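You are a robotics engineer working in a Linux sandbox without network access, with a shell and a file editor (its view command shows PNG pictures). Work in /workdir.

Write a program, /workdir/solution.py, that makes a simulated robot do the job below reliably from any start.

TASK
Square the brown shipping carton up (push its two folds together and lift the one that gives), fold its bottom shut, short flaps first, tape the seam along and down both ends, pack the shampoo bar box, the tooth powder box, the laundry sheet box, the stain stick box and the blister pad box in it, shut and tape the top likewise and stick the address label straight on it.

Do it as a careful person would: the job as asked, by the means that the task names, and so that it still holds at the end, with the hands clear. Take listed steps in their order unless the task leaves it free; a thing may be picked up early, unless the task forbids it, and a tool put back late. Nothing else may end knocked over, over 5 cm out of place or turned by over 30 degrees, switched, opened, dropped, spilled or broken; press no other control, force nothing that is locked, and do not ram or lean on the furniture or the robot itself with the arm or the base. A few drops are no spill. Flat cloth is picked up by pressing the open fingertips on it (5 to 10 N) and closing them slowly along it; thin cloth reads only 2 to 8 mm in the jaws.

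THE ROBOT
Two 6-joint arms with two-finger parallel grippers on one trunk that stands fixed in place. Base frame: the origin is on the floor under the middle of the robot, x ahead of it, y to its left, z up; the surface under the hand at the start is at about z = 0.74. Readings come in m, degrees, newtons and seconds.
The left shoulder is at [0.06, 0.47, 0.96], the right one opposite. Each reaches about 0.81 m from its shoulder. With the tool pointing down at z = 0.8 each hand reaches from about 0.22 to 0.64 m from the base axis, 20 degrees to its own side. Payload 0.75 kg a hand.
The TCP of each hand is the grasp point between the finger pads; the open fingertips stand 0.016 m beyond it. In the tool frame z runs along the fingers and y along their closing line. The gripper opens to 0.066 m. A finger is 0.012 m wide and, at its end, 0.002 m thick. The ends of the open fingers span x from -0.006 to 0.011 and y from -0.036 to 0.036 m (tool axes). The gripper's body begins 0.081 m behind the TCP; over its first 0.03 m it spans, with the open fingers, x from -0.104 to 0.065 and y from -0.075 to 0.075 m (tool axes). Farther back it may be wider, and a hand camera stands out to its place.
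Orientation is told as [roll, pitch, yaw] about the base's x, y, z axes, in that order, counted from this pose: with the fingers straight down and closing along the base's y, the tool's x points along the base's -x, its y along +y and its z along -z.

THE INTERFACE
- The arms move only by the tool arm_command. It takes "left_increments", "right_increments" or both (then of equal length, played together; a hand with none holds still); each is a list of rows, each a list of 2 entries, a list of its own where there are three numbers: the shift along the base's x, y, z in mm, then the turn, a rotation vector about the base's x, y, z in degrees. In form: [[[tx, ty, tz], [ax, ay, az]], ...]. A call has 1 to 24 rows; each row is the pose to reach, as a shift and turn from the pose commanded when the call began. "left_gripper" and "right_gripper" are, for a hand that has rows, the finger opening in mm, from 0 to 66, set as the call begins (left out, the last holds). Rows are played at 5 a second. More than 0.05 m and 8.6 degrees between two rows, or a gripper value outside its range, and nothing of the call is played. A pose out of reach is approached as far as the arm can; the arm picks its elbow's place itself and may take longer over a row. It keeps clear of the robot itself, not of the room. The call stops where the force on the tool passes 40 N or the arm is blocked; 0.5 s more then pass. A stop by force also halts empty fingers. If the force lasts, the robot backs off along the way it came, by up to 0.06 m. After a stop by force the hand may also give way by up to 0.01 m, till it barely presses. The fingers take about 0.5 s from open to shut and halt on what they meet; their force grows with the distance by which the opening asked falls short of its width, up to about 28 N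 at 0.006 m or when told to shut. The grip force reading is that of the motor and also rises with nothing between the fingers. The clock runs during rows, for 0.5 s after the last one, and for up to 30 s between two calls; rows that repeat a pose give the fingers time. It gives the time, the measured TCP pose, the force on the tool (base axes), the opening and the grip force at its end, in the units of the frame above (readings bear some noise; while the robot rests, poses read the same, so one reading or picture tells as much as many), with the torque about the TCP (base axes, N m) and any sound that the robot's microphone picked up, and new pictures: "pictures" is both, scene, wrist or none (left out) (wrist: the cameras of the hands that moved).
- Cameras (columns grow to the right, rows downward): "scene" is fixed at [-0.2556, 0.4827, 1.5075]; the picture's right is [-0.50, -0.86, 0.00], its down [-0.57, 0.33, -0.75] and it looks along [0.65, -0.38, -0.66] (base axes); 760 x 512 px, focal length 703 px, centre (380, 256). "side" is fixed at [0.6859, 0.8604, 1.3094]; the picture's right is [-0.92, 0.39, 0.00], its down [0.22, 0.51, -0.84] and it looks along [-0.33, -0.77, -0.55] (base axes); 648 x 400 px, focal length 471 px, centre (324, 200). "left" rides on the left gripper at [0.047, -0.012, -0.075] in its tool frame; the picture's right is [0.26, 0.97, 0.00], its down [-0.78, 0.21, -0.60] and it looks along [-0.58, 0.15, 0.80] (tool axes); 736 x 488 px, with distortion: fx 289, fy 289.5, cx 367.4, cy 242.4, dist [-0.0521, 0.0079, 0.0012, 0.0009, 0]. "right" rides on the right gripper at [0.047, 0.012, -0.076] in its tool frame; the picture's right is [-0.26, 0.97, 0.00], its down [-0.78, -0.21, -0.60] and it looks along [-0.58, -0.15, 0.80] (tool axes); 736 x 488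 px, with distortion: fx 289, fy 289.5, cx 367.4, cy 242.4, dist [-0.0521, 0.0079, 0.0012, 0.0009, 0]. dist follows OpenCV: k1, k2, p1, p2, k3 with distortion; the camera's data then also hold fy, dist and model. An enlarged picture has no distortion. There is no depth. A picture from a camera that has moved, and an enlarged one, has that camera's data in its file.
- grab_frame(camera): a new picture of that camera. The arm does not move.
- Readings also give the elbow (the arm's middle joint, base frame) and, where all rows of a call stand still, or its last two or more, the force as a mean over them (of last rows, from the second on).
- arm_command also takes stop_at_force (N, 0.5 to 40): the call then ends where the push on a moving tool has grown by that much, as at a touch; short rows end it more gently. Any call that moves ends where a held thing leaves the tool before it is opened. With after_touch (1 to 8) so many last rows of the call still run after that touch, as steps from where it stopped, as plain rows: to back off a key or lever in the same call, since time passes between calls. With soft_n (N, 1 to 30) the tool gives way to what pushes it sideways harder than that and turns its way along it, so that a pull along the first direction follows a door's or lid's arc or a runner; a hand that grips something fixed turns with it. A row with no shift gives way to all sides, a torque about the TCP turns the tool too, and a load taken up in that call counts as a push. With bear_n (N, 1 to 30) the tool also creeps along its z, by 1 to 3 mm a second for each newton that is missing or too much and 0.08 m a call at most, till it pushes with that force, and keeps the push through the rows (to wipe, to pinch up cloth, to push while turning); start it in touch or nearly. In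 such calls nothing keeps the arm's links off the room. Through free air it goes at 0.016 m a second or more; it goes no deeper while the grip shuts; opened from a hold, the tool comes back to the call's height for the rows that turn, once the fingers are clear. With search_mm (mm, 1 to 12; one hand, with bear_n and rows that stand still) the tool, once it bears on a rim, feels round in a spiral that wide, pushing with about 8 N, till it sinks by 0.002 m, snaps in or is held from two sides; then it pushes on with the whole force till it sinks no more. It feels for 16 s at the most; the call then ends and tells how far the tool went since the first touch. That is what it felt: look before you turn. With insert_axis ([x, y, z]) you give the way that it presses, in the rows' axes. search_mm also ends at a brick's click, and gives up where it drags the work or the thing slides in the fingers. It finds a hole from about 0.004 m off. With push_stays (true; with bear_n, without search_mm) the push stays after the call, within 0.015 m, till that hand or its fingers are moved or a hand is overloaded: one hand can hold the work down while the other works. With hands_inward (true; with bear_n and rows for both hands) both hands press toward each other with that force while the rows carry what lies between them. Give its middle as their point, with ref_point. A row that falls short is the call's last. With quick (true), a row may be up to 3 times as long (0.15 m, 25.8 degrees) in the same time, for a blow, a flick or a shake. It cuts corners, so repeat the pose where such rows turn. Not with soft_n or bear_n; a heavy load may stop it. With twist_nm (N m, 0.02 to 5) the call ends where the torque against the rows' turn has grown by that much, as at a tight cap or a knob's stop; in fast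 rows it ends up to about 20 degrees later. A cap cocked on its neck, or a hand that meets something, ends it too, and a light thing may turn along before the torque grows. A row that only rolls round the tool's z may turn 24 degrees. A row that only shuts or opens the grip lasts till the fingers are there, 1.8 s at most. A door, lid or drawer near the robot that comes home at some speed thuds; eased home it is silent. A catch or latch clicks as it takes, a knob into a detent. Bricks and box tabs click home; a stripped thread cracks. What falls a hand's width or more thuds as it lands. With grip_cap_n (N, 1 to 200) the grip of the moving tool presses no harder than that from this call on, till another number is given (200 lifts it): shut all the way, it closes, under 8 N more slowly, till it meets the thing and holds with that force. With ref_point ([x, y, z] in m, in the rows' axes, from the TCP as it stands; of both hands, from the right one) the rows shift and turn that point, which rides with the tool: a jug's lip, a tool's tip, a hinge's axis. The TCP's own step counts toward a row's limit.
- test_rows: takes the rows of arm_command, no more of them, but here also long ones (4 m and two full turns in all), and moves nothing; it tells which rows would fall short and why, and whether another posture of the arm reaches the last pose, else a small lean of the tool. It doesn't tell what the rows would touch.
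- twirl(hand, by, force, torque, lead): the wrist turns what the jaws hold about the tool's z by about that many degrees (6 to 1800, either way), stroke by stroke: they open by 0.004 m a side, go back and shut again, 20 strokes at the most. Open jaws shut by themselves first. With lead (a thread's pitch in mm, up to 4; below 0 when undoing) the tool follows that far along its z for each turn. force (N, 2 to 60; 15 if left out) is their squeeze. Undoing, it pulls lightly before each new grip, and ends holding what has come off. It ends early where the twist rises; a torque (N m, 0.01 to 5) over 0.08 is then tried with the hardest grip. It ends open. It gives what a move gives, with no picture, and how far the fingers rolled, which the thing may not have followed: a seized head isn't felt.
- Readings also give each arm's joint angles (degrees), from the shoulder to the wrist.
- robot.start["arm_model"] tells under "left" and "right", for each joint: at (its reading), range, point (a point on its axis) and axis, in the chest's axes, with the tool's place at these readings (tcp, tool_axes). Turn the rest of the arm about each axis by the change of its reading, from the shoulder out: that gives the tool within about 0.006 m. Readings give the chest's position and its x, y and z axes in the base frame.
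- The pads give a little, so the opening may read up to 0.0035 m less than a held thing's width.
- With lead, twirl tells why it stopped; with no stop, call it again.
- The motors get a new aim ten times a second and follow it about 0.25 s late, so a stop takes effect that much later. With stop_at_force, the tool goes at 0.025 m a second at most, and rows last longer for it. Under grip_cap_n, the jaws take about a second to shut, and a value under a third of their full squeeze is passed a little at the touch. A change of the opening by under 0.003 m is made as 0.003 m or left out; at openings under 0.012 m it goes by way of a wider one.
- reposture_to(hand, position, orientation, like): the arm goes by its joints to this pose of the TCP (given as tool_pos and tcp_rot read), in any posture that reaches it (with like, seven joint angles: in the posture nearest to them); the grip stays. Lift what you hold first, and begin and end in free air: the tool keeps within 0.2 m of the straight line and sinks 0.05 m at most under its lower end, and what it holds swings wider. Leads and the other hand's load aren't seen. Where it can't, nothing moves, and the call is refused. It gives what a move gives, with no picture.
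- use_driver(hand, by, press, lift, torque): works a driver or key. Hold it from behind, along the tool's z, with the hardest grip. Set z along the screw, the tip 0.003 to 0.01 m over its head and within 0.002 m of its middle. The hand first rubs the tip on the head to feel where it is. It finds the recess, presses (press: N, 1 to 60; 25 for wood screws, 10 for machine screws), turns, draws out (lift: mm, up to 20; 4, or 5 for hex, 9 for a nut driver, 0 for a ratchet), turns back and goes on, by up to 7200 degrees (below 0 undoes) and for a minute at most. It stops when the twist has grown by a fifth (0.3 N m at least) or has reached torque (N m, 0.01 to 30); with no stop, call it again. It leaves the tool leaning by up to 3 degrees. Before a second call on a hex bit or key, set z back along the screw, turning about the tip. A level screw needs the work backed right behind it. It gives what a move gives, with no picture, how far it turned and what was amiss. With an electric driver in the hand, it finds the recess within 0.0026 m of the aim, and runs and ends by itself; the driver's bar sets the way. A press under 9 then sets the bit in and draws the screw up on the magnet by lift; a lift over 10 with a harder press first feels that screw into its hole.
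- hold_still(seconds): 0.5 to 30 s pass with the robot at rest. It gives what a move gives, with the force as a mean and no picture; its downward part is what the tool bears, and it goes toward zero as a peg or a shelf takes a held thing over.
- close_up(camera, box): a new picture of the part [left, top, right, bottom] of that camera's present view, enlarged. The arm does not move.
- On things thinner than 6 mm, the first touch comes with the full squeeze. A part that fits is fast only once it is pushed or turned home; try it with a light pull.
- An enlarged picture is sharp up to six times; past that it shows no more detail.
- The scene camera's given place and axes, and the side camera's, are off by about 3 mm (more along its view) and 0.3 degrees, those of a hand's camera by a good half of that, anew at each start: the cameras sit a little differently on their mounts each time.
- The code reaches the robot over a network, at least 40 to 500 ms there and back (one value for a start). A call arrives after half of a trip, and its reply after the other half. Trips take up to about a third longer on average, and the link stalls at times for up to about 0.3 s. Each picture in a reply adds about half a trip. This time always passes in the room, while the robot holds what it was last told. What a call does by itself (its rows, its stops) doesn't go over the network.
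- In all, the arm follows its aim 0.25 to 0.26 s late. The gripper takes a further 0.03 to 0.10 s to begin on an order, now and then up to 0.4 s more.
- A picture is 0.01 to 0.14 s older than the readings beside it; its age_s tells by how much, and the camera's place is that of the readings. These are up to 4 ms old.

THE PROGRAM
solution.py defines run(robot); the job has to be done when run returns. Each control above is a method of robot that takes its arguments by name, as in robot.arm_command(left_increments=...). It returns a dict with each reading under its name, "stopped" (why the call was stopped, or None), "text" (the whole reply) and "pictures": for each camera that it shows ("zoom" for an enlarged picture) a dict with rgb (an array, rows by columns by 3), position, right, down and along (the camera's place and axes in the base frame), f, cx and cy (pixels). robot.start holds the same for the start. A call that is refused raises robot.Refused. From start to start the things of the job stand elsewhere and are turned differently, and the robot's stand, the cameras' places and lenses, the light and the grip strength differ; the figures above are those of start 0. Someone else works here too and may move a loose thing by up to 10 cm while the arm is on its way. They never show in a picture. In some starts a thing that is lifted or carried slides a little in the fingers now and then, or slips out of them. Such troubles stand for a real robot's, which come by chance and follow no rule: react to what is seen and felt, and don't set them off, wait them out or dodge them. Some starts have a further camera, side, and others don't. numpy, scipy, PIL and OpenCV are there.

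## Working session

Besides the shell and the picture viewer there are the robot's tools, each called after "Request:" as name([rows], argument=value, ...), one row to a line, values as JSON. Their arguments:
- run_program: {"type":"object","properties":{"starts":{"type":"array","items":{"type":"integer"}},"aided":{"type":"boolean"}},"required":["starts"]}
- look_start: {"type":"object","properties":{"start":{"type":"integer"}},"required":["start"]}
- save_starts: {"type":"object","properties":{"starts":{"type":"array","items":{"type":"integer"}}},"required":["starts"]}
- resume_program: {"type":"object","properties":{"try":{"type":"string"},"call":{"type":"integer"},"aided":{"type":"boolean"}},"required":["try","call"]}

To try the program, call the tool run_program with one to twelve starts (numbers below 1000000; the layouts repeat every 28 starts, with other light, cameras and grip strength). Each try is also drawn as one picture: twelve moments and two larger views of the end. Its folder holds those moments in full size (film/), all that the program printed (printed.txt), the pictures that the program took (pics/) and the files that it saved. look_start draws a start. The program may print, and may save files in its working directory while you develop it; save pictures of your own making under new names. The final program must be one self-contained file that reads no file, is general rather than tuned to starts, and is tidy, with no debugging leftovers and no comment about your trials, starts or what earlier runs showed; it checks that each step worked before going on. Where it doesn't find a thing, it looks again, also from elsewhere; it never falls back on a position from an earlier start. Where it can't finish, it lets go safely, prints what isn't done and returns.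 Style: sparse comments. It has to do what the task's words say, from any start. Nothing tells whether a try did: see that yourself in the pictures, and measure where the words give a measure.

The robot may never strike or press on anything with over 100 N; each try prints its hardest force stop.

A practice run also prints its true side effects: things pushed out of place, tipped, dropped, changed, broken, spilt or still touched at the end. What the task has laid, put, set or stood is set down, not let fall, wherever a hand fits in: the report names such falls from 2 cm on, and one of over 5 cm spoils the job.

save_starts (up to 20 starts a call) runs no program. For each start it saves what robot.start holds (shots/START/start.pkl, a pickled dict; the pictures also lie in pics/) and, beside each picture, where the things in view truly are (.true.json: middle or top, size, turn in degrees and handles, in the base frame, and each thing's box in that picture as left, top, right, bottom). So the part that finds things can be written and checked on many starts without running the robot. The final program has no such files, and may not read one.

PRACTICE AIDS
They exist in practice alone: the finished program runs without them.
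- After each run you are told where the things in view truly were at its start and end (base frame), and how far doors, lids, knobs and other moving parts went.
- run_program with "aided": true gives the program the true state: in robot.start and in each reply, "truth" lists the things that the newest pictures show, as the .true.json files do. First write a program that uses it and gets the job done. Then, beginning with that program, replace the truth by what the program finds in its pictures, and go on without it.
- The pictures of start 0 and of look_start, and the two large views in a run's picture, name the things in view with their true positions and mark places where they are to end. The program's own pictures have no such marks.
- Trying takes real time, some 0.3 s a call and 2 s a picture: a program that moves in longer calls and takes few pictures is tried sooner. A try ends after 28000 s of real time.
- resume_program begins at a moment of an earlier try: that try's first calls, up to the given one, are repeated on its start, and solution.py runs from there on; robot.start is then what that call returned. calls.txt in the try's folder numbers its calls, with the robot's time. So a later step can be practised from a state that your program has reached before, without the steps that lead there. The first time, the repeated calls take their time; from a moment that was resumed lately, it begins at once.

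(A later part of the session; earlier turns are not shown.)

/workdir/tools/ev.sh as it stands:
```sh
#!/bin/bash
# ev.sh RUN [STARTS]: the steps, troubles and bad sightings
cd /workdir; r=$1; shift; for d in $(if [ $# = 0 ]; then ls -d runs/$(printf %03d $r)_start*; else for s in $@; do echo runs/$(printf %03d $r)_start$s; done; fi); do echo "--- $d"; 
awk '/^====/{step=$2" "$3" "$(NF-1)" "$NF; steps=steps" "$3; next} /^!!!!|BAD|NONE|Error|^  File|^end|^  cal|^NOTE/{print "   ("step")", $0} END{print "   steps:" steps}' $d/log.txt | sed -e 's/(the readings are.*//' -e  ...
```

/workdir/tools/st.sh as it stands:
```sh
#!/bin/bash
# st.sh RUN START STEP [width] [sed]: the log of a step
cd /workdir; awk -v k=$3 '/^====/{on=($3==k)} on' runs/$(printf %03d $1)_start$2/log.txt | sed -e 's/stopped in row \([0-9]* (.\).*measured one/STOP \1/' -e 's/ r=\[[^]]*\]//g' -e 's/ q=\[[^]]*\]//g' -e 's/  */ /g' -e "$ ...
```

```bash
cd /workdir && W=200 tools/ev.sh 68
```

```text
--- runs/068_start118605
   ([25] 2 t=34 rt=118) NOTE pull stain stick left [620 53 756] 80
   ([25] 2 t=34 rt=118) NOTE pull stain stick left [620 53 756] 80
   ([66] 3 t=114 rt=344) !!!! [103] square the carton up: the arms were stopped: stopped in row 5 (left hand): the force on the tool passed its limit at 40 N 
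   ([108] 3 t=177 rt=610)   see find_flat NONE
   ([108] 3 t=177 rt=610)   see find_flat NONE
   ([108] 3 t=177 rt=610)   see find_flat NONE
   ([108] 3 t=177 rt=610) !!!! [123] square the carton up: the flat carton is not to be seen where it should be
   ([128] 3 t=198 rt=697)   see find_flat NONE
   ([128] 3 t=198 rt=697)   see find_flat NONE
   ([128] 3 t=198 rt=697)   see find_flat NONE
   ([128] 3 t=198 rt=697) !!!! [143] square the carton up: the flat carton is not to be seen where it should be
   ([148] 3 t=220 rt=781)   see find_flat NONE
   ([148] 3 t=220 rt=781)   see find_flat NONE
   ([148] 3 t=220 rt=781)   see find_flat NONE
   ([148] 3 t=220 rt=781) !!!! [163] square the carton up: the flat carton is not to be seen where it should be
   ([168] 3 t=241 rt=863)   see find_flat NONE
   ([168] 3 t=241 rt=863)   see find_flat NONE
   ([168] 3 t=241 rt=863)   see find_flat NONE
   ([168] 3 t=241 rt=863) !!!! [183] square the carton up: the flat carton is not to be seen where it should be
   ([168] 3 t=241 rt=863) end 186 260.6 938.2673649787903
   steps: 0 1 2 3 3 3 3 3 3 3 3 3
--- runs/068_start175041
   ([223] 8 t=376 rt=1336) !!!! [275] tape the bottom's first half: the arms were stopped: stopped in row 11 (right hand): the force on the tool passed its limit at 40 N 
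   ([295] 8 t=490 rt=1758) !!!! [344] tape the bottom's first half: the arms were stopped: stopped in row 15 (right hand): the force on the tool passed its limit at 47 N 
   ([344] 8 t=566 rt=2126) !!!! [356] recover: the arms were stopped: stopped in row 9 (right hand): the held thing left the tool
   ([366] 8 t=592 rt=2248)   see find_gun NONE
   ([366] 8 t=592 rt=2248)   see find_gun NONE
   ([366] 8 t=592 rt=2248)   see find_gun NONE
   ([366] 8 t=592 rt=2248) !!!! [387] tape the bottom's first half: the tape gun is not to be seen where it should be
   ([397] 8 t=628 rt=2400)   see find_gun NONE
   ([397] 8 t=628 rt=2400)   see find_gun NONE
   ([397] 8 t=628 rt=2400)   see find_gun NONE
   ([397] 8 t=628 rt=2400) !!!! [418] tape the bottom's first half: the tape gun is not to be seen where it should be
   ([397] 8 t=628 rt=2400) end 421 657.6 2526.1472923755646
   steps: 0 1 2 3 4 5 6 7 8 8 8 8 8 8 8 8
--- runs/068_start219183
   ([43] 3 t=67 rt=228) !!!! [81] square the carton up: the arms were stopped: stopped in row 4 (left hand): the force on the tool passed its limit at 40 N 
   ([86] 3 t=124 rt=433)   see find_flat NONE
   ([86] 3 t=124 rt=433)   see find_flat NONE
   ([86] 3 t=124 rt=433) !!!! [145] square the carton up: the arms were stopped: stopped in row 4 (left hand): the force on the tool passed its limit at 40 N 
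   ([150] 3 t=205 rt=783)   see find_flat NONE
   ([150] 3 t=205 rt=783)   see find_flat NONE
   ([150] 3 t=205 rt=783) !!!! [210] square the carton up: the arms were stopped: stopped in row 8 (left hand): the force on the tool passed its limit at 40 N 
   ([215] 3 t=286 rt=1138) !!!! [254] square the carton up: the arms were stopped: stopped in row 4 (left hand): the force on the tool passed its limit at 40 N 
   ([259] 3 t=346 rt=1360) !!!! [296] square the carton up: the arms were stopped: stopped in row 3 (left hand): the force on the tool passed its limit at 40 N 
   ([259] 3 t=346 rt=1360) end 299 402.8 1565.3714714050293
   steps: 0 1 2 3 3 3 3 3 3 3 3 3
--- runs/068_start249364
   ([25] 2 t=25 rt=94) NOTE pull blister pad right [608 -55 753] 50
   ([25] 2 t=25 rt=94) !!!! [57] make room: the blister pad box is not where it was
   ([62] 2 t=77 rt=251) !!!! [70] make room: the blister pad box is not where it was
   ([75] 2 t=92 rt=295)   see find_box NONE
   ([207] 8 t=289 rt=1066) NOTE tape ########.
   ([207] 8 t=289 rt=1066) !!!! [265] tape the bottom's first half: the tape has a gap
   ([275] 8 t=377 rt=1462) NOTE tape ########.
   ([275] 8 t=377 rt=1462) !!!! [331] tape the bottom's first half: the tape has a gap
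   ([341] 8 t=454 rt=1736) NOTE tape ########.
   ([341] 8 t=454 rt=1736) !!!! [399] tape the bottom's first half: the tape has a gap
   ([409] 8 t=534 rt=2120) NOTE tape ########.
   ([409] 8 t=534 rt=2120) !!!! [467] tape the bottom's first half: the tape has a gap
   ([649] 13 t=848 rt=3532)   packed shampoo bar True [0 0 665 133 0 0 391 0 0 0 2523 446] None BAD
   ([677] 14 t=887 rt=3664)   see find_box NONE
   ([677] 14 t=887 rt=3664)   packed tooth powder True [3 18 625 319 0 5 432 165 0 0 2140 451] None BAD
   ([709] 15 t=933 rt=3815)   packed blister pad True [11 20 263 446 0 12 433 203 0 411 1927 432] None BAD
   ([737] 16 t=970 rt=3928) !!!! [745] pack the stain stick box: the stain stick box is not where it was
   ([755] 16 t=988 rt=3977) !!!! [762] pack the stain stick box: the stain stick box is not where it was
   ([772] 16 t=1004 rt=4015) !!!! [779] pack the stain stick box: the stain stick box is not where it was
   ([789] 16 t=1019 rt=4056)   packed stain stick True [31 15 246 59 0 195 424 149 0 407 2198 434] None BAD
   ([817] 17 t=1054 rt=4166)   packed laundry sheet True [20 580 36 14 0 112 268 137 88 322 2163 418] None BAD
   ([883] 21 t=1153 rt=4518) NOTE tape ######..#
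   ([883] 21 t=1153 rt=4518) !!!! [944] tape the top's first half: the tape has a gap
   ([954] 21 t=1245 rt=4951) NOTE tape ######.##
   ([954] 21 t=1245 rt=4951) !!!! [1012] tape the top's first half: the tape has a gap
   ([1022] 21 t=1326 rt=5331) NOTE tape ######.##
   ([1022] 21 t=1326 rt=5331) !!!! [1077] tape the top's first half: the tape has a gap
   ([1087] 21 t=1404 rt=5634) NOTE tape ######.##
   ([1087] 21 t=1404 rt=5634) !!!! [1147] tape the top's first half: the tape has a gap
   ([1157] 21 t=1486 rt=6002) NOTE tape ######.##
   ([1157] 21 t=1486 rt=6002) !!!! [1215] tape the top's first half: the tape has a gap
   ([1157] 21 t=1486 rt=6002) end 1218 1564.2 6331.874035358429
   steps: 0 1 2 2 2 2 2 3 4 5 6 7 8 8 8 8 8 8 8 8 8 9 10 11 12 13 14 15 16 16 16 16 16 16 16 17 18 19 20 21 21 21 21 21 21 21 21 21
--- runs/068_start388059
   ([154] 8 t=250 rt=986) NOTE tape ########.
   ([154] 8 t=250 rt=986) !!!! [211] tape the bottom's first half: the tape has a gap
   ([389] 13 t=607 rt=2593)   packed shampoo bar True [0 0 616 573 0 5 387 0 0 0 2036 541] None BAD
   ([416] 14 t=650 rt=2758)   packed tooth powder True [3 11 543 272 0 10 449 114 0 0 2260 496] None BAD
   ([446] 15 t=698 rt=2936)   packed blister pad True [2 11 238 136 18 11 444 133 0 382 2263 520] None BAD
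   ([473] 16 t=742 rt=3083)   packed stain stick True [4 16 297 74 18 197 426 163 0 385 2033 545] None BAD
   ([500] 17 t=788 rt=3247)   packed laundry sheet True [42 547 64 17 14 95 255 115 89 330 2086 504] None BAD
   ([651] 23 t=1043 rt=4381) NOTE tape ######..#
   ([651] 23 t=1043 rt=4381) !!!! [711] tape the top's second half: the tape has a gap
   ([721] 23 t=1141 rt=4760) NOTE tape ######..#
   ([721] 23 t=1141 rt=4760) !!!! [774] tape the top's second half: the tape has a gap
   ([784] 23 t=1230 rt=5166) NOTE tape ######.##
   ([784] 23 t=1230 rt=5166) !!!! [834] tape the top's second half: the tape has a gap
   ([926] 25 t=1447 rt=6063) end 957 1478.3 6176.928030490875
   steps: 0 1 2 3 4 5 6 7 8 8 8 9 10 11 12 13 14 15 16 17 18 19 20 21 22 23 23 23 23 23 23 23 24 25
--- runs/068_start470874
   ([144] 8 t=231 rt=872) !!!! [184] tape the bottom's first half: the arms were stopped: stopped in row 10 (right hand): the held thing left the tool
   ([218] 10 t=345 rt=1369)   see find_gun NONE
   ([218] 10 t=345 rt=1369)   see find_gun NONE
   ([218] 10 t=345 rt=1369) !!!! [245] tape the bottom's second half: the arms were stopped: stopped in row 5 (right hand): the force on the tool passed its limit at 47 N 
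   ([255] 10 t=389 rt=1510)   see find_gun NONE
   ([255] 10 t=389 rt=1510)   see find_gun NONE
   ([255] 10 t=389 rt=1510)   see find_gun NONE
   ([255] 10 t=389 rt=1510) !!!! [276] tape the bottom's second half: the tape gun is not to be seen where it should be
   ([286] 10 t=423 rt=1615)   see find_gun NONE
   ([286] 10 t=423 rt=1615)   see find_gun NONE
   ([286] 10 t=423 rt=1615)   see find_gun NONE
   ([286] 10 t=423 rt=1615) !!!! [307] tape the bottom's second half: the tape gun is not to be seen where it should be
   ([317] 10 t=457 rt=1730)   see find_gun NONE
   ([317] 10 t=457 rt=1730)   see find_gun NONE
   ([317] 10 t=457 rt=1730)   see find_gun NONE
   ([317] 10 t=457 rt=1730) !!!! [338] tape the bottom's second half: the tape gun is not to be seen where it should be
   ([348] 10 t=490 rt=1879)   see find_gun NONE
   ([348] 10 t=490 rt=1879)   see find_gun NONE
   ([348] 10 t=490 rt=1879)   see find_gun NONE
   ([348] 10 t=490 rt=1879) !!!! [369] tape the bottom's second half: the tape gun is not to be seen where it should be
   ([348] 10 t=490 rt=1879) end 372 520.0 2008.2835054397583
   steps: 0 1 2 3 4 5 6 7 8 8 8 9 10 10 10 10 10 10 10 10 10
--- runs/068_start54817
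   ([25] 2 t=28 rt=108) NOTE pull blister pad left [689 269 753] 95
   ([127] 8 t=195 rt=754) NOTE tape ######...
   ([127] 8 t=195 rt=754) !!!! [187] tape the bottom's first half: the tape has a gap
   ([197] 8 t=293 rt=1207) NOTE tape ######.#.
   ([197] 8 t=293 rt=1207) !!!! [253] tape the bottom's first half: the tape has a gap
   ([263] 8 t=380 rt=1542) !!!! [283] tape the bottom's first half: the arms were stopped: stopped in row 10 (right hand): the held thing left the tool
   ([293] 8 t=414 rt=1647) NOTE tape ########.
   ([293] 8 t=414 rt=1647) !!!! [350] tape the bottom's first half: the tape has a gap
   ([360] 8 t=500 rt=2049) NOTE tape ########.
   ([360] 8 t=500 rt=2049) !!!! [417] tape the bottom's first half: the tape has a gap
   ([360] 8 t=500 rt=2049) end 420 583.6 2443.8509726524353
   steps: 0 1 2 3 4 5 6 7 8 8 8 8 8 8 8 8 8
--- runs/068_start699399
   ([25] 2 t=28 rt=107) NOTE pull stain stick left [635 157 756] 50
   ([57] 3 t=83 rt=264) !!!! [90] square the carton up: a finger slipped off the fold
   ([95] 3 t=132 rt=415) !!!! [132] square the carton up: the arms were stopped: stopped in row 4 (left hand): the force on the tool passed its limit at 40 N 
   ([137] 3 t=187 rt=662)   see find_flat NONE
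   ([137] 3 t=187 rt=662)   see find_flat NONE
   ([137] 3 t=187 rt=662)   see find_flat NONE
   ([137] 3 t=187 rt=662) !!!! [152] square the carton up: the flat carton is not to be seen where it should be
   ([157] 3 t=204 rt=733)   see find_flat NONE
   ([157] 3 t=204 rt=733)   see find_flat NONE
   ([157] 3 t=204 rt=733)   see find_flat NONE
   ([157] 3 t=204 rt=733) !!!! [172] square the carton up: the flat carton is not to be seen where it should be
   ([177] 3 t=220 rt=805)   see find_flat NONE
   ([177] 3 t=220 rt=805)   see find_flat NONE
   ([177] 3 t=220 rt=805)   see find_flat NONE
   ([177] 3 t=220 rt=805) !!!! [192] square the carton up: the flat carton is not to be seen where it should be
   ([177] 3 t=220 rt=805) end 195 235.6 871.5896763801575
   steps: 0 1 2 3 3 3 3 3 3 3 3 3
--- runs/068_start827613
   ([61] 3 t=84 rt=290) !!!! [98] square the carton up: the arms were stopped: stopped in row 3 (left hand): the force on the tool passed its limit at 40 N 
   ([103] 3 t=134 rt=462) !!!! [139] square the carton up: the arms were stopped: stopped in row 4 (left hand): the force on the tool passed its limit at 40 N 
   ([144] 3 t=183 rt=676) !!!! [181] square the carton up: the arms were stopped: stopped in row 3 (left hand): the force on the tool passed its limit at 40 N 
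   ([186] 3 t=233 rt=900) !!!! [224] square the carton up: the arms were stopped: stopped in row 3 (left hand): the force on the tool passed its limit at 40 N 
   ([500] 13 t=688 rt=2857)   packed shampoo bar True [0 0 461 329 0 4 373 0 0 0 2523 468] None BAD
   ([528] 14 t=733 rt=3006)   packed tooth powder True [2 16 454 521 0 10 409 138 0 0 2165 443] None BAD
   ([559] 15 t=779 rt=3167)   packed blister pad True [1 16 102 215 17 12 415 139 0 382 2421 438] None BAD
   ([589] 16 t=821 rt=3330)   packed stain stick True [4 20 147 178 9 206 418 147 0 393 2184 452] None BAD
   ([618] 17 t=862 rt=3479)   packed laundry sheet True [59 525 47 78 14 89 213 124 92 305 2176 436] None BAD
   ([848] 25 t=1212 rt=5027) end 879 1240.7 5140.983272314072
   steps: 0 1 2 3 3 3 3 3 3 3 3 3 4 5 6 7 8 9 10 11 12 13 14 15 16 17 18 19 20 21 22 23 24 25
--- runs/068_start869392
   ([16] 1 t=16 rt=64)   see find_label NONE
   ([28] 2 t=32 rt=116) NOTE pull stain stick left [675 220 756] 50
   ([79] 3 t=114 rt=350) !!!! [117] square the carton up: the arms were stopped: stopped in row 3 (left hand): the force on the tool passed its limit at 40 N 
   ([393] 13 t=584 rt=2277)   packed shampoo bar True [0 0 453 597 0 20 392 0 0 0 2221 475] None BAD
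   ([422] 14 t=626 rt=2433)   packed tooth powder True [2 20 415 297 0 11 402 146 0 0 2427 438] None BAD
   ([453] 15 t=676 rt=2619)   packed blister pad True [0 22 82 253 40 14 402 190 0 361 2370 424] None BAD
   ([483] 16 t=721 rt=2776) !!!! [491] pack the stain stick box: the stain stick box is not where it was
   ([501] 16 t=741 rt=2842) !!!! [508] pack the stain stick box: the stain stick box is not where it was
   ([518] 16 t=759 rt=2894)   packed stain stick True [1 21 119 244 28 230 404 209 0 357 2121 424] None BAD
   ([547] 17 t=800 rt=3028)   packed laundry sheet True [23 569 21 159 33 98 188 177 102 288 2079 421] None BAD
   ([788] 25 t=1178 rt=4691) end 819 1207.2 4810.123022079468
   steps: 0 1 2 3 3 3 4 5 6 7 8 9 10 11 12 13 14 15 16 16 16 16 16 17 18 19 20 21 22 23 24 25
--- runs/068_start898035
   ([25] 2 t=26 rt=97) NOTE pull laundry sheet left [703 460 755] 65
   ([25] 2 t=26 rt=97)   see find_box NONE
   ([25] 2 t=26 rt=97) NOTE pull stain stick left [700 175 756] 97
   ([25] 2 t=26 rt=97) NOTE pull stain stick left [641 208 756] 35
   ([201] 8 t=292 rt=1093) !!!! [213] tape the bottom's first half: the arms were stopped: stopped in row 3 (right hand): the force on the tool passed its limit at 40 N 
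   ([233] 8 t=337 rt=1281) !!!! [256] tape the bottom's first half: the arms were stopped: stopped in row 3 (right hand): the force on the tool passed its limit at 40 N 
   ([256] 8 t=376 rt=1444) !!!! [262] recover: the arms were stopped: stopped in row 4 (right hand): the force on the tool passed its limit at 40 N 
   ([282] 8 t=405 rt=1539) !!!! [305] tape the bottom's first half: the arms were stopped: stopped in row 3 (right hand): the force on the tool passed its limit at 40 N 
   ([325] 8 t=468 rt=1742) !!!! [348] tape the bottom's first half: the arms were stopped: stopped in row 3 (right hand): the force on the tool passed its limit at 40 N 
   ([325] 8 t=468 rt=1742) end 352 510.7 1940.441563129425
   steps: 0 1 2 3 4 5 6 7 8 8 8 8 8 8 8 8
--- runs/068_start911920
   ([309] 13 t=441 rt=1822)   packed shampoo bar True [0 0 356 682 0 37 399 0 0 0 2220 464] None BAD
   ([338] 14 t=480 rt=1976)   packed tooth powder True [3 15 342 564 0 36 419 146 0 0 2180 453] None BAD
   ([366] 15 t=521 rt=2153)   packed blister pad True [3 17 5 222 36 27 420 88 0 366 2515 459] None BAD
   ([393] 16 t=564 rt=2318)   packed stain stick True [22 15 25 170 35 161 417 86 0 370 2406 451] None BAD
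   ([422] 17 t=604 rt=2475)   packed laundry sheet True [32 560 0 131 33 78 169 96 106 313 2192 448] None BAD
   ([660] 25 t=952 rt=4194) end 691 980.2 4314.808077812195
   steps: 0 1 2 3 4 5 6 7 8 9 10 11 12 13 14 15 16 17 18 19 20 21 22 23 24 25
```

```bash
cd /workdir && cat exp/dev.py; tools/st.sh 68 219183 3 230 's/XXXX//' | sed -n 1,48p
```

```text
import json, pickle, time, sys, base64, copy, traceback
from scipy.optimize import least_squares
T0 = time.time()
LOG = open('log.txt', 'w')
HELP, UNTIL, STATES = True, None, {}
def log(*a):
    print(*a, file=LOG, flush=True)
np.set_printoptions(precision=4, suppress=True, linewidth=200)
def r1(v, k=1): return np.round(np.array(v) * k, 1).tolist()
def r0(v, k=1): return np.round(np.array(v) * k).astype(int).tolist()
def brief(o):
    if isinstance(o, tuple): return 'share %.2f' % o[3]
    p = getattr(o, 'pose', o)
    return '%s/%.0f' % (r0(p.p, 1000), p.yaw) + (' corner %.0f flaps %s' % (o.corner, r0(o.upper)) if isinstance(o, Carton) else '')
def caller():
    f = sys._getframe(2)
    while f.f_code.co_name in ('move', 'both', 'swing', 'settle', 'feel', 'unwind', 'carry_gun', '<lambda>', 'watch'): f = f.f_back
    return '%s:%d' % (f.f_code.co_name, f.f_lineno - f.f_code.co_firstlineno)
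class Spy:
    def __init__(s, robot): s.r = robot; s.start = robot.start; s.Refused = robot.Refused; s.n = 0; s.truth = {}; s.age = {}; s.last = robot.start; s.note(robot.start)
    def note(s, r):
        for t in r.get('truth') or []:
            k = t['name'].replace('brown shipping carton', 'C').strip(); s.truth[k] = t; s.age[k] = s.n
        if 'left_tool_pos' in r: s.last = r
    def __getattr__(s, name):
        def f(**k):
            r = getattr(s.r, name)(**k); s.n += 1; s.note(r)
            return r
        return f
class Dev(Job):
    def __init__(s, robot):
        spy = Spy(robot)
        if STATES:
            spy.start = dict(robot.start, pictures={c: spy.grab_frame(camera=c)['pictures'][c] for c in ('scene', 'side')})
        super().__init__(spy); s.truth = s.robot.truth; s.states = {}; s.err = vec(0, 0, 0); s.cases = []; s.k0 = 0
        for name in ('find_flat', 'find_carton', 'find_box', 'find_gun', 'find_label', 'calibrate', 'find_held_gun'): globals()[name] = s.checked(name, globals()[name])
        held = find_held_label
        def told(view, pinch):
            got = held(view, pinch); log('  held label', got and (r0(got[0], 1000), r1(got[1]))); s.keep('find_held_label', [view], (pinch,), {}, None)
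            return got
        globals()['find_held_label'] = told
        plain = share_of
        def logged(views, block, *colours):
            got = plain(views, block, *colours); who = sys._getframe(1).f_code.co_name
            if who in ('still_there', 'take_gun', 'is_labelled', 'line_up_label'): log('  share', who, '%.2f' % got)
            return got
        globals()['share_of'] = logged
        if STATES: s.thaw(STATES[min(STATES, key=lambda k: norm(s.fixed['scene'].pose.p - k))])
    def freeze(s):
        arms = {h: {k: v for k, v in vars(a).items() if k not in ('chain', 'told', 'q', 'width', 'force')} for h, a in s.arms.items()}
        own = {k: v for k, v in vars(s).items() if k not in ('robot', 'arms', 'left', 'right', 'fixed', 'states', 'cases', 'truth', 'bare', 'last_view')}
        def plain(v):
            if isinstance(v, (Pose, Block, Carton)): return (type(v).__name__, plain(vars(v)))
            if isinstance(v, np.ndarray): return ('arr', v.tolist())
            if isinstance(v, dict): return {k: plain(x) for k, x in v.items()}
            if isinstance(v, (list, tuple)): return [plain(x) for x in v]
            return v.item() if isinstance(v, np.generic) else v
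        bare = base64.b64encode(np.packbits(s.bare)).decode() if hasattr(s, 'bare') else None
        return plain(dict(arms=arms, own=own, n=s.robot.n, truth=s.truth, bare=bare, cam=s.fixed['scene'].pose.p))
    def thaw(s, state):
        def back(v):
            if isinstance(v, tuple):
                if v[0] == 'arr': return np.array(v[1])
                o = object.__new__(globals()[v[0]]); vars(o).update(back(v[1])); return o
            if isinstance(v, dict): return {k: back(x) for k, x in v.items()}
            return [back(x) for x in v] if isinstance(v, list) else v
        state = back(state)
        for h, a in s.arms.items(): vars(a).update(state['arms'][h])
        vars(s).update(state['own']); s.robot.n += state['n']
        if state['bare']: s.bare = np.unpackbits(np.frombuffer(base64.b64decode(state['bare']), np.uint8))[:len(Plan.XS) * len(Plan.YS)].reshape(len(Plan.XS), -1) > 0
        for k, v in state['truth'].items(): s.truth.setdefault(k, v); s.robot.age.setdefault(k, 0)
    def steps(s):
        all = super().steps()
        def wrapped(k, what, step):
            def f():
                s.k0 = k; s.states[s.robot.n] = s.freeze()
                log('==== [%d] %d %s t=%.0f rt=%.0f' % (s.robot.n, k, what, s.robot.last['t'], time.time() - T0)); s.done()
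                try: step()
                except (Trouble, s.robot.Refused) as e:
                    log('!!!! [%d] %s: %s' % (s.robot.n, what, str(e)[:200])); raise
            return f
        return [(what, wrapped(k, what, step)) for k, (what, step) in enumerate(all)][s.k0:UNTIL]
    def show(s, tag='', hands=HANDS):
        r = s.robot.last
        out = '[%d] %s %s' % (s.robot.n, tag, r.get('stopped') or '')
        for h in hands:
            a = s.arms[h]; p = a.pose
            out += ' | %s %s d=%s r=%s F=%s w=%.1f q=%s' % (h[0], r0(p.p, 1000), r1(-a.lag, 1000), r1(rotvec(p.R @ a.goal.R.T)), r0(r[h + '_ft_force']), a.width * 1000, r0(a.q))
        out += ' # ' + s.state()
        if s.right.cargo == 'gun': out += s.t_roller()
        extra = [l for l in r['text'].split('\n') if l and not l.startswith(('left_', 'right_', 'chest', 't:', 'stop', 'truth')) and 'joints allow' not in l]
        if extra: out += ' || ' + ' | '.join(extra)[:200]
        log(out.replace(', ', ' '))
    def move(s, left=None, right=None, **k):
        try: return super().move(left, right, **k)
        finally: s.show(caller(), [h for h, p in zip(HANDS, (left, right)) if p is not None or h in (k.get('grip') or {}) or h in (k.get('push') or {})])
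    def is_packed(s, name):
        got = super().is_packed(name); v = s.last_view; t = s.truth.get(name + ' box'); C = s.carton.pose
        floor = C @ grid(np.arange(-0.115, 0.116, 0.003), np.arange(-0.08, 0.081, 0.003), [-0.01])
        p = t and C.inv() @ (np.array(t['centre']) + s.err); want = bool(t and abs(p[0]) < 0.12 and abs(p[1]) < 0.085)
        log('  packed', name, got, np.bincount(v.kinds_at(floor), minlength=12).tolist(), t and (r0(p, 1000), t['yaw'], t.get('tilt')), 'BAD' * bool(got != want))
        return want if HELP and t else got
    def tape_wall(s, rise):
        before = s.rips; super().tape_wall(rise); log('  wall rips', s.rips - before)
    def see_tape(s):
        got = super().see_tape(); log('NOTE' if got.any() and sys._getframe(1).f_lineno - sys._getframe(1).f_code.co_firstlineno > 10 else ' ', 'tape', ''.join('#.'[int(b)] for b in got))
        return got
    def pull_in(s, arm, name, far):
        log('NOTE pull', name, arm.name, r0(s.boxes[name].pose.p, 1000), r0(far, 1000)); super().pull_in(arm, name, far)
    def recover(s, before):
        log('==== [%d] %d recover t=%.0f rt=%.0f' % (s.robot.n, s.k0, s.robot.last['t'], time.time() - T0)); s.look(hands=())
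        try: super().recover(before)
        except (Trouble, s.robot.Refused) as e:
            log('!!!! [%d] recover: %s' % (s.robot.n, str(e)[:200])); raise
    def picture(s, *a, **k):
        v = super().picture(*a, **k); v.n = s.robot.n; s.last_view = v
        return v
    def state(s):
        T = s.truth; end = 'top' if s.k0 > 12 else 'bottom'
        out = 'f=' + '/'.join('%.0f' % T['C %s %s flap' % (k, end)]['now'] if 'C %s %s flap' % (k, end) in T else '?' for k in ('front', 'right', 'back', 'left'))
        if 'C left wall' in T: out += ' c=%.0f' % T['C left wall']['now']
        if 'C' in T: t = T['C']; out += ' C=%s/%d/%d' % (r0(t['centre'], 1000), t['yaw'], t.get('tilt', 0))
        return out
    def true_flat(s):
        th = s.truth
        if 'C' in th and s.robot.age['C'] >= s.robot.n - 6 or 'C left wall' not in th: t = th['C']; F = level(*t['centre'][:2], 0.74, t['yaw'])
        else: t = th['C left wall']; R = rot(Z, heading(t['axis']) + 90); F = Pose(vec(*t['centre'][:2], 0.74) + 0.035 * R[:, 0], R)
        return F @ Pose((0.085, 0, 0))
    def true_carton(s, guess):
        T = {k: t for k, t in s.truth.items() if s.robot.age[k] > s.robot.n - 4}; names = ['front', 'right', 'back', 'left']
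        th = next((t['now'] if 'back' not in k else 180 - t['now'] for k, t in T.items() if k.endswith('wall')), s.truth['C left wall']['now'])
        best = None
        for S in (np.eye(3), rot(Z, 180), rot(X, 180), rot(Y, 180)):
            def make(x): return Carton(Pose(guess.pose.p + x[:3], from_rotvec(x[3:]) @ guess.pose.R @ S), th)
            def res(x):
                c, out = make(x), []
                for k, n in enumerate(names):
                    t = T.get('C' if k == 0 else 'C %s wall' % n)
                    if t: out += list(c.hinge(k) @ vec(0, CARD / 2, -(HALF_SHORT if k % 2 else HALF_LONG)) - t['centre'])
                    for end, w in ((1, 'bottom'), (-1, 'top')):
                        t = T.get('C %s %s flap' % (n, w))
                        if t: out += list(c.hinge(k, end) @ Pose((0, CARD / 2, 0), rot(X, t['now'])) @ vec(0, 0, FLAP / 2) - t['centre'])
                return np.r_[out, x[3:] * 1e-4]
            f = least_squares(res, np.zeros(6), x_scale=[.001] * 3 + [1] * 3, max_nfev=8)
            if best is None or f.cost < best[0].cost: best = f, make(f.x), S
        f, c, S = best
        ang = {e: [s.truth.get('C %s %s flap' % (n, w), {'now': 0})['now'] for n in names] for e, w in ((1, 'bottom'), (-1, 'top'))}
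        order = [(0, -1, 0), (1, 0, 0), (0, 1, 0), (-1, 0, 0)]
        perm = [order.index(tuple(np.rint(S @ o).astype(int))) for o in order]; e = int(round(S[2, 2]))
        return Carton(Pose(c.pose.p, c.pose.R @ S), th if e > 0 else 180 - th, np.array(ang[e])[perm], np.array(ang[-e])[perm])
    def checked(s, name, f):
        def g(views, *a, **k):
            t0 = time.process_time(); got = f(views, *a, **k); dt = time.process_time() - t0
            want, what, T = None, name, s.truth
            if not T: log('  see', name, 'NONE' if not got else brief(got)); s.keep(name, views if isinstance(views, list) else [views], a[:2], k, None) if name != 'calibrate' else None; return got
            if name == 'calibrate':
                F = s.true_flat(); s.err = (got[0].p - F.p)
                log('  cal', r1(s.err, 1000), r1(got[0].yaw - F.yaw), 'share %.2f' % got[3], [r1(o) for o in got[1].values()]); s.keep(name, views, (None, a[1]), k, F)
                return got
            if name == 'find_held_gun':
                want = s.true_held(); s.keep(name, [views], a, k, want)
                tell = lambda H: '%s/%.0f/%.0f' % (r0(H.p, 1000), np.degrees(np.arctan2(-H.R[0, 0], H.R[2, 0])), np.degrees(np.arcsin(H.R[1, 0])))
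                e = got and want and a[0].R @ (got @ ROLLER - want @ ROLLER)
                log('  see held', got and tell(got), 'true', want and tell(want), 'roller err', got and want and r0(e, 1000), '%.1fs' % dt)
                return want if HELP and want and (not got or norm(e) > 0.015) else got
            if name == 'find_flat': want = s.true_flat()
            if name == 'find_carton': want = s.true_carton(a[0])
            if name == 'find_gun' and 'red tape gun' in T: t = T['red tape gun']; want = level(*t['centre'], t['yaw'])
            if name == 'find_label' and 'address label' in T: t = T['address label']; want = level(*t['centre'], t['yaw'] + 90)
            if name == 'find_box':
                what = k.get('name') or a[0]; t = T.get(what + ' box'); near = a[1] if len(a) > 1 else None
                if t: want = Block(level(*t['centre'], t['yaw'] + (180 if near and abs(wrap(t['yaw'] - near.pose.yaw)) > 90 else 0)), BOXES[what][1])
            s.keep(name, views, a[:2], k, want)
            if want is None: log('  see', what, 'no truth', bool(got)); return got
            want = copy.copy(want); P = lambda o: getattr(o, 'pose', o)
            if isinstance(want, Pose): want = want.moved(s.err)
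            else: want.pose = want.pose.moved(s.err)
            out = '  see %s %s/%.0f ' % (what, r0(P(want).p, 1000), P(want).yaw); bad = not got
            if got:
                d, turn = P(got).p - P(want).p, wrap(P(got).yaw - P(want).yaw, 180 if name == 'find_box' else 360)
                out += 'err %s/%.1f' % (r1(d, 1000), turn); bad = norm(d) > 0.015 or abs(turn) > 8
                if name == 'find_carton': out += ' corner %.0f(%.0f) flaps %s(%s)' % (got.corner, want.corner, r0(got.upper), r0(want.upper))
            log(out, 'BAD' if got and bad else 'NONE' if bad else '', '%.1fs' % dt)
            return want if bad and HELP and (name != 'find_carton' or norm(rotvec(want.pose.R.T @ a[0].pose.R) * (abs(a[0].pose.R[2]) < 0.5)) < 15) else got
        return g
    def keep(s, name, views, a, k, want):
        def plain(v):
            if isinstance(v, (Pose, Block, Carton)): return (type(v).__name__, {k: plain(x) for k, x in vars(v).items()})
            if isinstance(v, dict): return {k: plain(x) for k, x in v.items()}
            return [plain(x) for x in v] if isinstance(v, (list, tuple)) else v
        meta = [{k: plain(x) for k, x in vars(v).items() if k in ('n', 'name', 'pose', 'slack', 'table', 'hidden', 'q', 'mount')} for v in views]
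        s.cases.append(dict(f=name, step=s.k0, views=meta, a=plain(a), k=plain(k), want=plain(want), err=s.err, truth=dict(s.truth)))
    def done(s):
        pickle.dump(s.states, open('states.pkl', 'wb')); pickle.dump(s.cases, open('cases.pkl', 'wb'))
    def t_roller(s):
        g = s.truth.get('red tape gun')
        if not g or s.robot.age['red tape gun'] < s.robot.n or not s.carton: return ''
        H = s.true_held(); L = s.carton.pose.inv() @ s.right.pose @ H
        return ' held=%s/%.0f/%.0f roller=%s' % (r0(H.p, 1000), np.degrees(np.arctan2(-H.R[0, 0], H.R[2, 0])), np.degrees(np.arcsin(H.R[1, 0])), r0(L @ ROLLER - TOP * Z, 1000))
    def true_held(s):
        g = s.truth.get('red tape gun')
        if not g or s.robot.age['red tape gun'] < s.robot.n - 4: return None
        P = s.right.pose; c = P.inv() @ (np.array(g['centre']) + s.err); a = P.R.T @ unit(np.array(g['centre']) - g['handles'][0])
        dip, side = np.degrees(np.arctan2(-a[0], a[2])), np.degrees(np.arcsin(a[1])) - 9.9
        return Pose(c, aim(toward(0, dip), Y).T @ rot(Z, side))
def run(robot):
    d = Dev(robot)
    try: d.work()
    except Exception: log(traceback.format_exc()); print('CRASH')
    finally: d.states[d.robot.n] = d.freeze(); d.done(); log('end', d.robot.n, d.robot.last['t'], time.time() - T0)
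==== [43] 3 square the carton up t=67 rt=228
[44] see_flat:1 | l [326 300 999] d=[0.3 -1.0 -1.3] F=[0 -1 3] w=66.0 | r [325 -139 1000] d=[-0.0 -0.0 -0.4] F=[8 5 1] w=66.0 # f=?/?/?/?
 see find_flat [384, 81, 740]/-112
[49] drag:13 | l [505 180 846] d=[-0.5 -2.1 0.4] F=[-8 4 1] w=0.0 | r [384 -104 844] d=[-0.8 -0.4 -1.5] F=[-5 -6 1] w=0.0 # f=?/?/?/?
[50] drag:14 | l [503 182 775] d=[-1.5 -0.6 -2.4] F=[1 -1 3] w=0.0 | r [385 -103 777] d=[-0.1 1.6 -0.2] F=[0 2 2] w=0.0 # f=?/?/?/?
[51] drag:15 | l [505 183 777] d=[-0.1 0.4 -0.5] F=[1 -1 -5] w=0.0 # f=?/?/?/?
[52] drag:16 | l [507 183 770] d=[2.4 0.0 5.1] F=[-7 5 9] w=0.0 | r [385 -102 770] d=[-0.2 2.3 4.6] F=[-4 -4 12] w=0.0 # f=?/?/?/?
[53] drag:19 | l [506 183 771] d=[0.6 0.4 0.4] F=[6 -6 -1] w=0.0 | r [387 -102 772] d=[1.5 1.9 2.5] F=[3 2 -2] w=0.0 # f=?/?/?/?
[54] drag:20 | l [443 265 770] d=[-0.1 -3.7 -0.5] F=[6 -4 0] w=0.0 | r [447 -44 773] d=[4.2 -2.0 2.7] F=[-7 -10 7] w=0.0 # f=?/?/?/?
[55] drag:21 | l [446 267 771] d=[3.2 -1.4 0.4] F=[0 0 -4] w=0.0 | r [443 -41 772] d=[0.4 0.8 1.9] F=[-2 -3 -5] w=0.0 # f=?/?/?/?
[56] drag:22 | l [445 267 831] d=[2.0 -1.1 0.8] F=[1 -1 -5] w=0.0 | r [442 -42 832] d=[-0.5 0.6 1.7] F=[0 0 -5] w=0.0 # f=?/?/?/?
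[57] see_flat:1 | l [311 350 1000] d=[1.0 0.2 0.1] F=[6 -1 -1] w=66.0 | r [310 -90 1000] d=[-0.0 -0.3 -0.6] F=[5 5 -1] w=65.8 # f=?/?/?/?
 see find_flat [370, 126, 740]/-90
[62] square:8 | l [370 356 845] d=[0.1 -0.6 -0.4] F=[0 0 4] w=60.1 | r [374 -78 850] d=[0.5 0.0 -0.4] F=[-6 -7 1] w=22.1 # f=?/?/?/?
[63] square:9 | l [370 355 768] d=[-0.1 -0.9 0.2] F=[-1 1 4] w=60.1 | r [374 -77 779] d=[0.7 1.1 1.2] F=[2 1 2] w=22.1 # f=?/?/?/?
 see find_flat [370, 125, 740]/-90
[68] square:14 | l [371 354 757] d=[1.2 -1.6 1.6] F=[-4 2 7] w=60.3 | r [374 -78 766] d=[0.7 0.9 0.2] F=[1 1 3] w=22.1 # f=?/?/?/?
[69] square:14 | l [372 355 757] d=[2.0 -1.1 4.4] F=[-9 5 21] w=61.1 | r [374 -78 763] d=[0.6 0.9 0.3] F=[1 2 4] w=22.1 # f=?/?/?/?
[70] square:14 | r [374 -78 761] d=[0.5 0.7 1.3] F=[-1 -2 6] w=22.1 # f=?/?/?/?
[71] square:14 | r [374 -78 761] d=[0.6 0.9 4.1] F=[-2 -2 8] w=21.8 # f=?/?/?/?
[72] square:20 | l [372 355 758] d=[1.8 -0.4 -1.3] F=[0 0 -6] w=60.1 | r [371 -80 765] d=[-2.2 -1.4 -3.3] F=[0 -1 -5] w=22.1 # f=?/?/?/?
[73] square:21 | r [376 -77 770] d=[3.0 1.6 1.8] F=[6 6 -5] w=22.1 # f=?/?/?/?
[74] square:21 | r [374 -79 769] d=[1.0 -0.8 1.2] F=[7 8 -5] w=22.1 # f=?/?/?/?
[75] square:21 | r [372 -77 768] d=[-0.8 1.2 0.0] F=[-7 -7 2] w=22.1 # f=?/?/?/?
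[76] square:22 | l [373 350 757] d=[3.0 6.8 -0.1] F=[-4 8 9] w=60.3 | r [372 -71 768] d=[-0.9 1.8 -0.3] F=[-6 -7 1] w=22.1 # f=?/?/?/?
[77] square:23 | l [373 349 758] d=[2.9 6.2 0.1] F=[-6 14 9] w=60.6 | r [368 -68 767] d=[-4.7 4.4 -1.3] F=[1 -6 -1] w=23.7 # f=?/?/?/?
[78] square:27 | l [371 346 757] d=[1.4 2.7 -0.4] F=[-5 17 4] w=60.3 | r [368 -71 789] d=[-5.3 -0.8 -2.5] F=[0 -15 -6] w=25.2 # f=?/?/?/?
[79] square:29 | l [372 345 757] d=[2.0 1.2 -0.7] F=[0 7 8] w=60.1 | r [370 -47 853] d=[-3.1 1.5 3.1] F=[0 -6 -4] w=23.1 # f=?/?/?/?
[80] square:42 | l [372 323 757] d=[1.8 3.4 -0.9] F=[-5 9 8] w=60.1 | r [373 -48 882] d=[-0.5 -0.3 -0.6] F=[0 -2 -5] w=22.6 # f=?/?/?/?
[81] square:42 STOP 4 (l | l [374 310 758] d=[-0.0 -0.0 -0.0] F=[-2 1 1] w=60.1 | r [374 -49 905] d=[-0.0 -0.0 -0.0] F=[-1 -3 2] w=22.6 # f=?/?/?/?
!!!! [81] square the carton up: the arms were stopped: STOP 4 (l
==== [81] 3 recover t=116 rt=403
[84] back_off:2 | l [375 311 758] d=[0.3 0.2 -0.1] F=[-4 3 9] w=60.3 | r [374 -50 902] d=[0.6 -1.4 -2.5] F=[5 4 0] w=21.8 # f=?/?/?/?
[85] open_free_hands:3 | l [374 310 757] d=[-0.8 -0.1 -0.4] F=[-3 6 13] w=51.7 | r [374 -50 902] d=[0.6 -1.4 -2.5] F=[6 4 0] w=50.2 # f=?/?/?/?
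[86] back_off:13 | l [373 324 978] d=[-1.3 0.7 -2.3] F=[2 0 -4] w=50.4 | r [372 -57 1035] d=[-1.3 0.6 -8.7] F=[-8 -9 -5] w=49.9 # f=?/?/?/?
==== [86] 3 square the carton up t=124 rt=433
[87] see_flat:1 | l [308 344 1001] d=[-1.7 -1.2 0.6] F=[5 2 2] w=66.0 | r [308 -93 993] d=[-1.9 1.3 -6.8] F=[7 6 0] w=65.8 # f=?/?/?/?
 see find_flat NONE
[92] see_flat:1 | l [379 377 1050] d=[-1.0 1.1 -0.2] F=[-5 -2 -2] w=66.0 | r [379 -122 1043] d=[-1.1 1.9 -7.2] F=[-9 -4 -3] w=65.8 # f=?/?/?/?
 see find_flat NONE
[97] see_flat:1 | l [260 286 1098] d=[-0.6 0.3 -2.3] F=[2 -2 1] w=66.0 | r [258 -34 1092] d=[-2.4 0.4 -8.5] F=[0 1 -4] w=65.8 # f=?/?/?/?
 see find_flat [377, 93, 740]/-88
[102] drag:13 | l [411 162 844] d=[-1.5 0.6 -1.5] F=[-5 4 2] w=0.0 | r [350 -79 839] d=[-0.6 1.2 -6.9] F=[2 2 3] w=0.0 # f=?/?/?/?
[103] drag:14 | l [412 161 774] d=[-0.7 -0.4 -3.0] F=[1 0 4] w=0.0 | r [350 -80 771] d=[-0.6 0.2 -5.8] F=[1 1 3] w=0.0 # f=?/?/?/?
[104] drag:15 | l [412 159 777] d=[0.3 -2.5 0.1] F=[1 -2 -5] w=0.0 | r [351 -81 775] d=[-0.4 -0.8 -2.0] F=[1 -1 -6] w=0.0 # f=?/?/?/?
[105] drag:16 | l [415 159 773] d=[2.6 -3.3 8.2] F=[-5 2 17] w=0.0 | r [352 -79 769] d=[0.9 0.8 3.4] F=[-6 -7 14] w=0.0 # f=?/?/?/?
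[106] drag:19 | l [413 161 776] d=[0.5 -1.2 2.4] F=[5 -6 0] w=0.0 | r [351 -78 770] d=[0.0 2.7 0.8] F=[4 5 -1] w=0.0 # f=?/?/?/?
[107] drag:20 | l [409 198 776] d=[1.4 -0.1 2.6] F=[6 -5 1] w=0.0 | r [336 -39 768] d=[-1.4 3.1 -0.6] F=[-1 -4 6] w=0.0 # f=?/?/?/?
```

```bash
cd /workdir && ls runs/068_start219183 runs/068_start219183/film | head -50; sed -n 76,84p runs/068_start219183/calls.txt | cut -c1-600; grep -n "^\[8[01]\]" runs/068_start219183/log.txt | cut -c1-700; for s in 118605 699399 827613 869392 911920 388059 249364 54817 470874 175041 898035; do echo $s; grep -h "square:42" runs/068_start$s/log.txt | sed -e 's/stopped in row \([0-9]* (.\).*measured one/STOP \1/' -e 's/ r=\[[^]]*\]//g' -e 's/#.*//' | cut -c1-210 | head -2; done
```

```text
runs/068_start219183:
calls.txt
cases.pkl
film
film.png
log.txt
pics
printed.txt
solution.py
states.pkl

runs/068_start219183/film:
00_0s.png
01_18s.png
02_48s.png
03_71s.png
04_94s.png
05_116s.png
06_151s.png
07_190s.png
08_236s.png
09_279s.png
10_339s.png
11_403s.png
76 108.2 s arm_command
77 109.7 s arm_command
78 111.2 s arm_command
79 113.3 s arm_command
80 114.9 s arm_command
81 116.3 s arm_command
82 116.5 s grab_frame
83 116.8 s grab_frame
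84 118.7 s arm_command
69:[80] square:42  | l [372 323 757] d=[1.8 3.4 -0.9] r=[-0.2 0.1 0.7] F=[-5 9 8] w=60.1 q=[11 26 127 52 33 58] | r [373 -48 882] d=[-0.5 -0.3 -0.6] r=[-0.2 0.2 0.3] F=[0 -2 -5] w=22.6 q=[49 32 80 12 58 41] # f=?/?/?/?
70:[81] square:42 stopped in row 4 (left hand): the force on the tool passed its limit at 40 N (the readings are from after the stop); the commanded pose is now the measured one | l [374 310 758] d=[-0.0 -0.0 -0.0] r=[0.0 0.0 0.0] F=[-2 1 1] w=60.1 q=[13 26 127 54 32 57] | r [374 -49 905] d=[-0.0 -0.0 -0.0] r=[0.0 0.0 0.0] F=[-1 -3 2] w=22.6 q=[49 29 80 13 59 41] # f=?/?/?/?
118605
[102] square:42  | l [374 253 757] d=[4.9 4.5 -0.8] F=[-5 12 8] w=60.0 q=[23 28 122 50 30 64] | r [371 -116 884] d=[-1.7 2.1 1.0] F=[1 -1 -4] w=22.4 q=[45 22 95 12 52 38] 
[103] square:42 STOP 5 (l | l [375 210 756] d=[-0.0 -0.0 -0.0] F=[2 -3 0] w=60.0 q=[28 30 119 56 29 65] | r [373 -117 919] d=[-0.0 -0.0 -0.0] F=[0 -1 3] w=22.0 q=[44 19 94 14 55 37] 
699399
[131] square:42  | l [375 313 758] d=[4.2 7.3 0.0] F=[-6 11 12] w=59.3 q=[13 26 126 53 28 62] | r [371 -60 882] d=[-3.5 1.4 -1.4] F=[0 -2 -4] w=22.3 q=[48 30 83 11 57 42] 
[132] square:42 STOP 4 (l | l [383 304 758] d=[-0.0 -0.0 -0.0] F=[2 0 2] w=59.6 q=[14 27 125 56 28 63] | r [374 -63 909] d=[-0.0 -0.0 -0.0] F=[-2 -3 3] w=22.3 q=[47 27 83 12 59 41] 
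827613
[97] square:42  | l [372 231 757] d=[5.9 18.6 -0.9] F=[-14 22 18] w=58.9 q=[26 28 121 50 29 75] | r [366 -156 880] d=[-1.2 -0.8 -2.1] F=[0 -4 -4] w=22.4 q=[41 18 104 15 50 31] 
[98] square:42 STOP 3 (l | l [379 222 757] d=[-0.0 -0.0 -0.0] F=[-1 -1 0] w=60.0 q=[27 29 119 50 29 77] | r [369 -156 897] d=[-0.0 -0.0 -0.0] F=[1 -2 4] w=22.2 q=[40 16 103 15 52 31] 
869392
[116] square:42  | l [380 260 758] d=[5.9 12.1 -0.1] F=[-7 17 16] w=60.3 q=[21 28 121 52 29 67] | r [379 -120 883] d=[-1.0 0.0 -0.5] F=[2 -2 -4] w=22.6 q=[42 23 94 16 54 39] 
[117] square:42 STOP 3 (l | l [382 241 758] d=[-0.0 -0.0 -0.0] F=[0 -2 0] w=59.6 q=[24 29 120 52 28 69] | r [382 -121 900] d=[-0.0 -0.0 -0.0] F=[1 -1 3] w=22.6 q=[41 21 94 16 55 39] 
911920
[77] square:42  | l [373 279 757] d=[1.1 0.8 -0.3] F=[-4 6 3] w=60.1 q=[19 27 124 53 30 66] | r [370 -88 884] d=[0.2 1.0 0.8] F=[-1 -5 -4] w=22.9 q=[48 25 91 9 53 37] 
[78] square:42  | l [371 177 756] d=[0.5 -0.6 0.9] F=[-6 6 4] w=59.8 q=[30 32 116 69 30 62] | r [368 -87 934] d=[-1.7 3.0 1.1] F=[8 6 1] w=22.7 q=[46 20 90 13 57 36] 
388059
[88] square:42  | l [362 221 757] d=[-0.6 1.8 -1.2] F=[-5 7 5] w=60.0 q=[30 28 122 51 25 75] | r [381 -147 886] d=[0.7 1.1 2.4] F=[0 -4 -3] w=22.5 q=[40 20 98 14 52 26] 
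[89] square:42  | l [371 121 755] d=[4.3 3.0 -0.7] F=[-5 9 6] w=60.0 q=[39 35 110 65 24 72] | r [379 -147 934] d=[-1.7 2.5 1.0] F=[8 5 0] w=22.2 q=[39 15 97 17 57 25] 
249364
[141] square:42  | l [426 167 755] d=[2.6 3.6 -1.3] F=[-5 11 4] w=59.7 q=[31 39 98 38 39 79] | r [372 -201 883] d=[-1.3 0.2 -0.8] F=[-1 -4 -4] w=22.6 q=[36 13 111 13 50 31] 
[142] square:42  | l [410 64 754] d=[1.1 1.1 -0.3] F=[-6 9 4] w=60.0 q=[40 45 88 48 39 81] | r [371 -203 933] d=[-1.9 -0.3 0.0] F=[3 2 0] w=22.0 q=[34 7 110 17 55 29] 
54817
[60] square:42  | l [418 294 756] d=[0.4 2.5 -0.7] F=[-6 7 3] w=59.8 q=[14 30 116 48 33 69] | r [446 -75 887] d=[0.4 0.1 2.9] F=[1 -2 -3] w=22.1 q=[41 38 68 13 66 30] 
[61] square:42  | l [429 193 756] d=[4.3 2.2 1.0] F=[-6 9 8] w=60.2 q=[25 36 107 63 32 67] | r [444 -73 934] d=[-2.1 3.0 1.0] F=[11 8 0] w=21.7 q=[40 34 67 17 69 29] 
470874
[79] square:42  | l [365 293 757] d=[-0.3 1.2 -1.5] F=[-4 5 3] w=60.0 q=[18 25 128 49 31 59] | r [372 -75 884] d=[-1.7 1.0 0.7] F=[1 -1 -5] w=22.2 q=[48 28 86 12 54 40] 
[80] square:42  | l [364 189 757] d=[-3.0 -1.9 0.4] F=[-4 5 3] w=60.0 q=[30 31 121 66 30 57] | r [371 -74 933] d=[-1.8 2.7 0.9] F=[5 5 0] w=22.0 q=[47 23 85 16 57 38] 
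175041
[158] square:42  | l [364 192 759] d=[-0.9 1.5 -0.9] F=[-6 8 2] w=60.1 q=[34 30 117 47 27 79] | r [376 -176 880] d=[-0.0 0.5 -0.9] F=[1 -3 -4] w=22.4 q=[37 17 105 16 50 25] 
[159] square:42  | l [368 90 757] d=[0.3 0.5 -0.0] F=[-5 9 6] w=60.1 q=[43 38 105 58 26 79] | r [375 -177 931] d=[-0.8 1.1 0.7] F=[7 3 1] w=22.0 q=[35 11 103 20 55 23] 
898035
[136] square:42  | l [459 252 756] d=[2.1 6.3 -1.0] F=[-7 9 5] w=60.1 q=[19 36 103 38 38 80] | r [461 -121 885] d=[-0.4 0.2 -0.4] F=[2 -3 -3] w=23.1 q=[37 34 75 13 62 30] 
[137] square:42  | l [461 148 755] d=[3.3 3.4 0.1] F=[-6 8 8] w=60.3 q=[29 42 94 50 37 80] | r [459 -121 935] d=[-1.8 2.4 1.0] F=[10 6 2] w=22.7 q=[35 30 74 17 66 29] 
```

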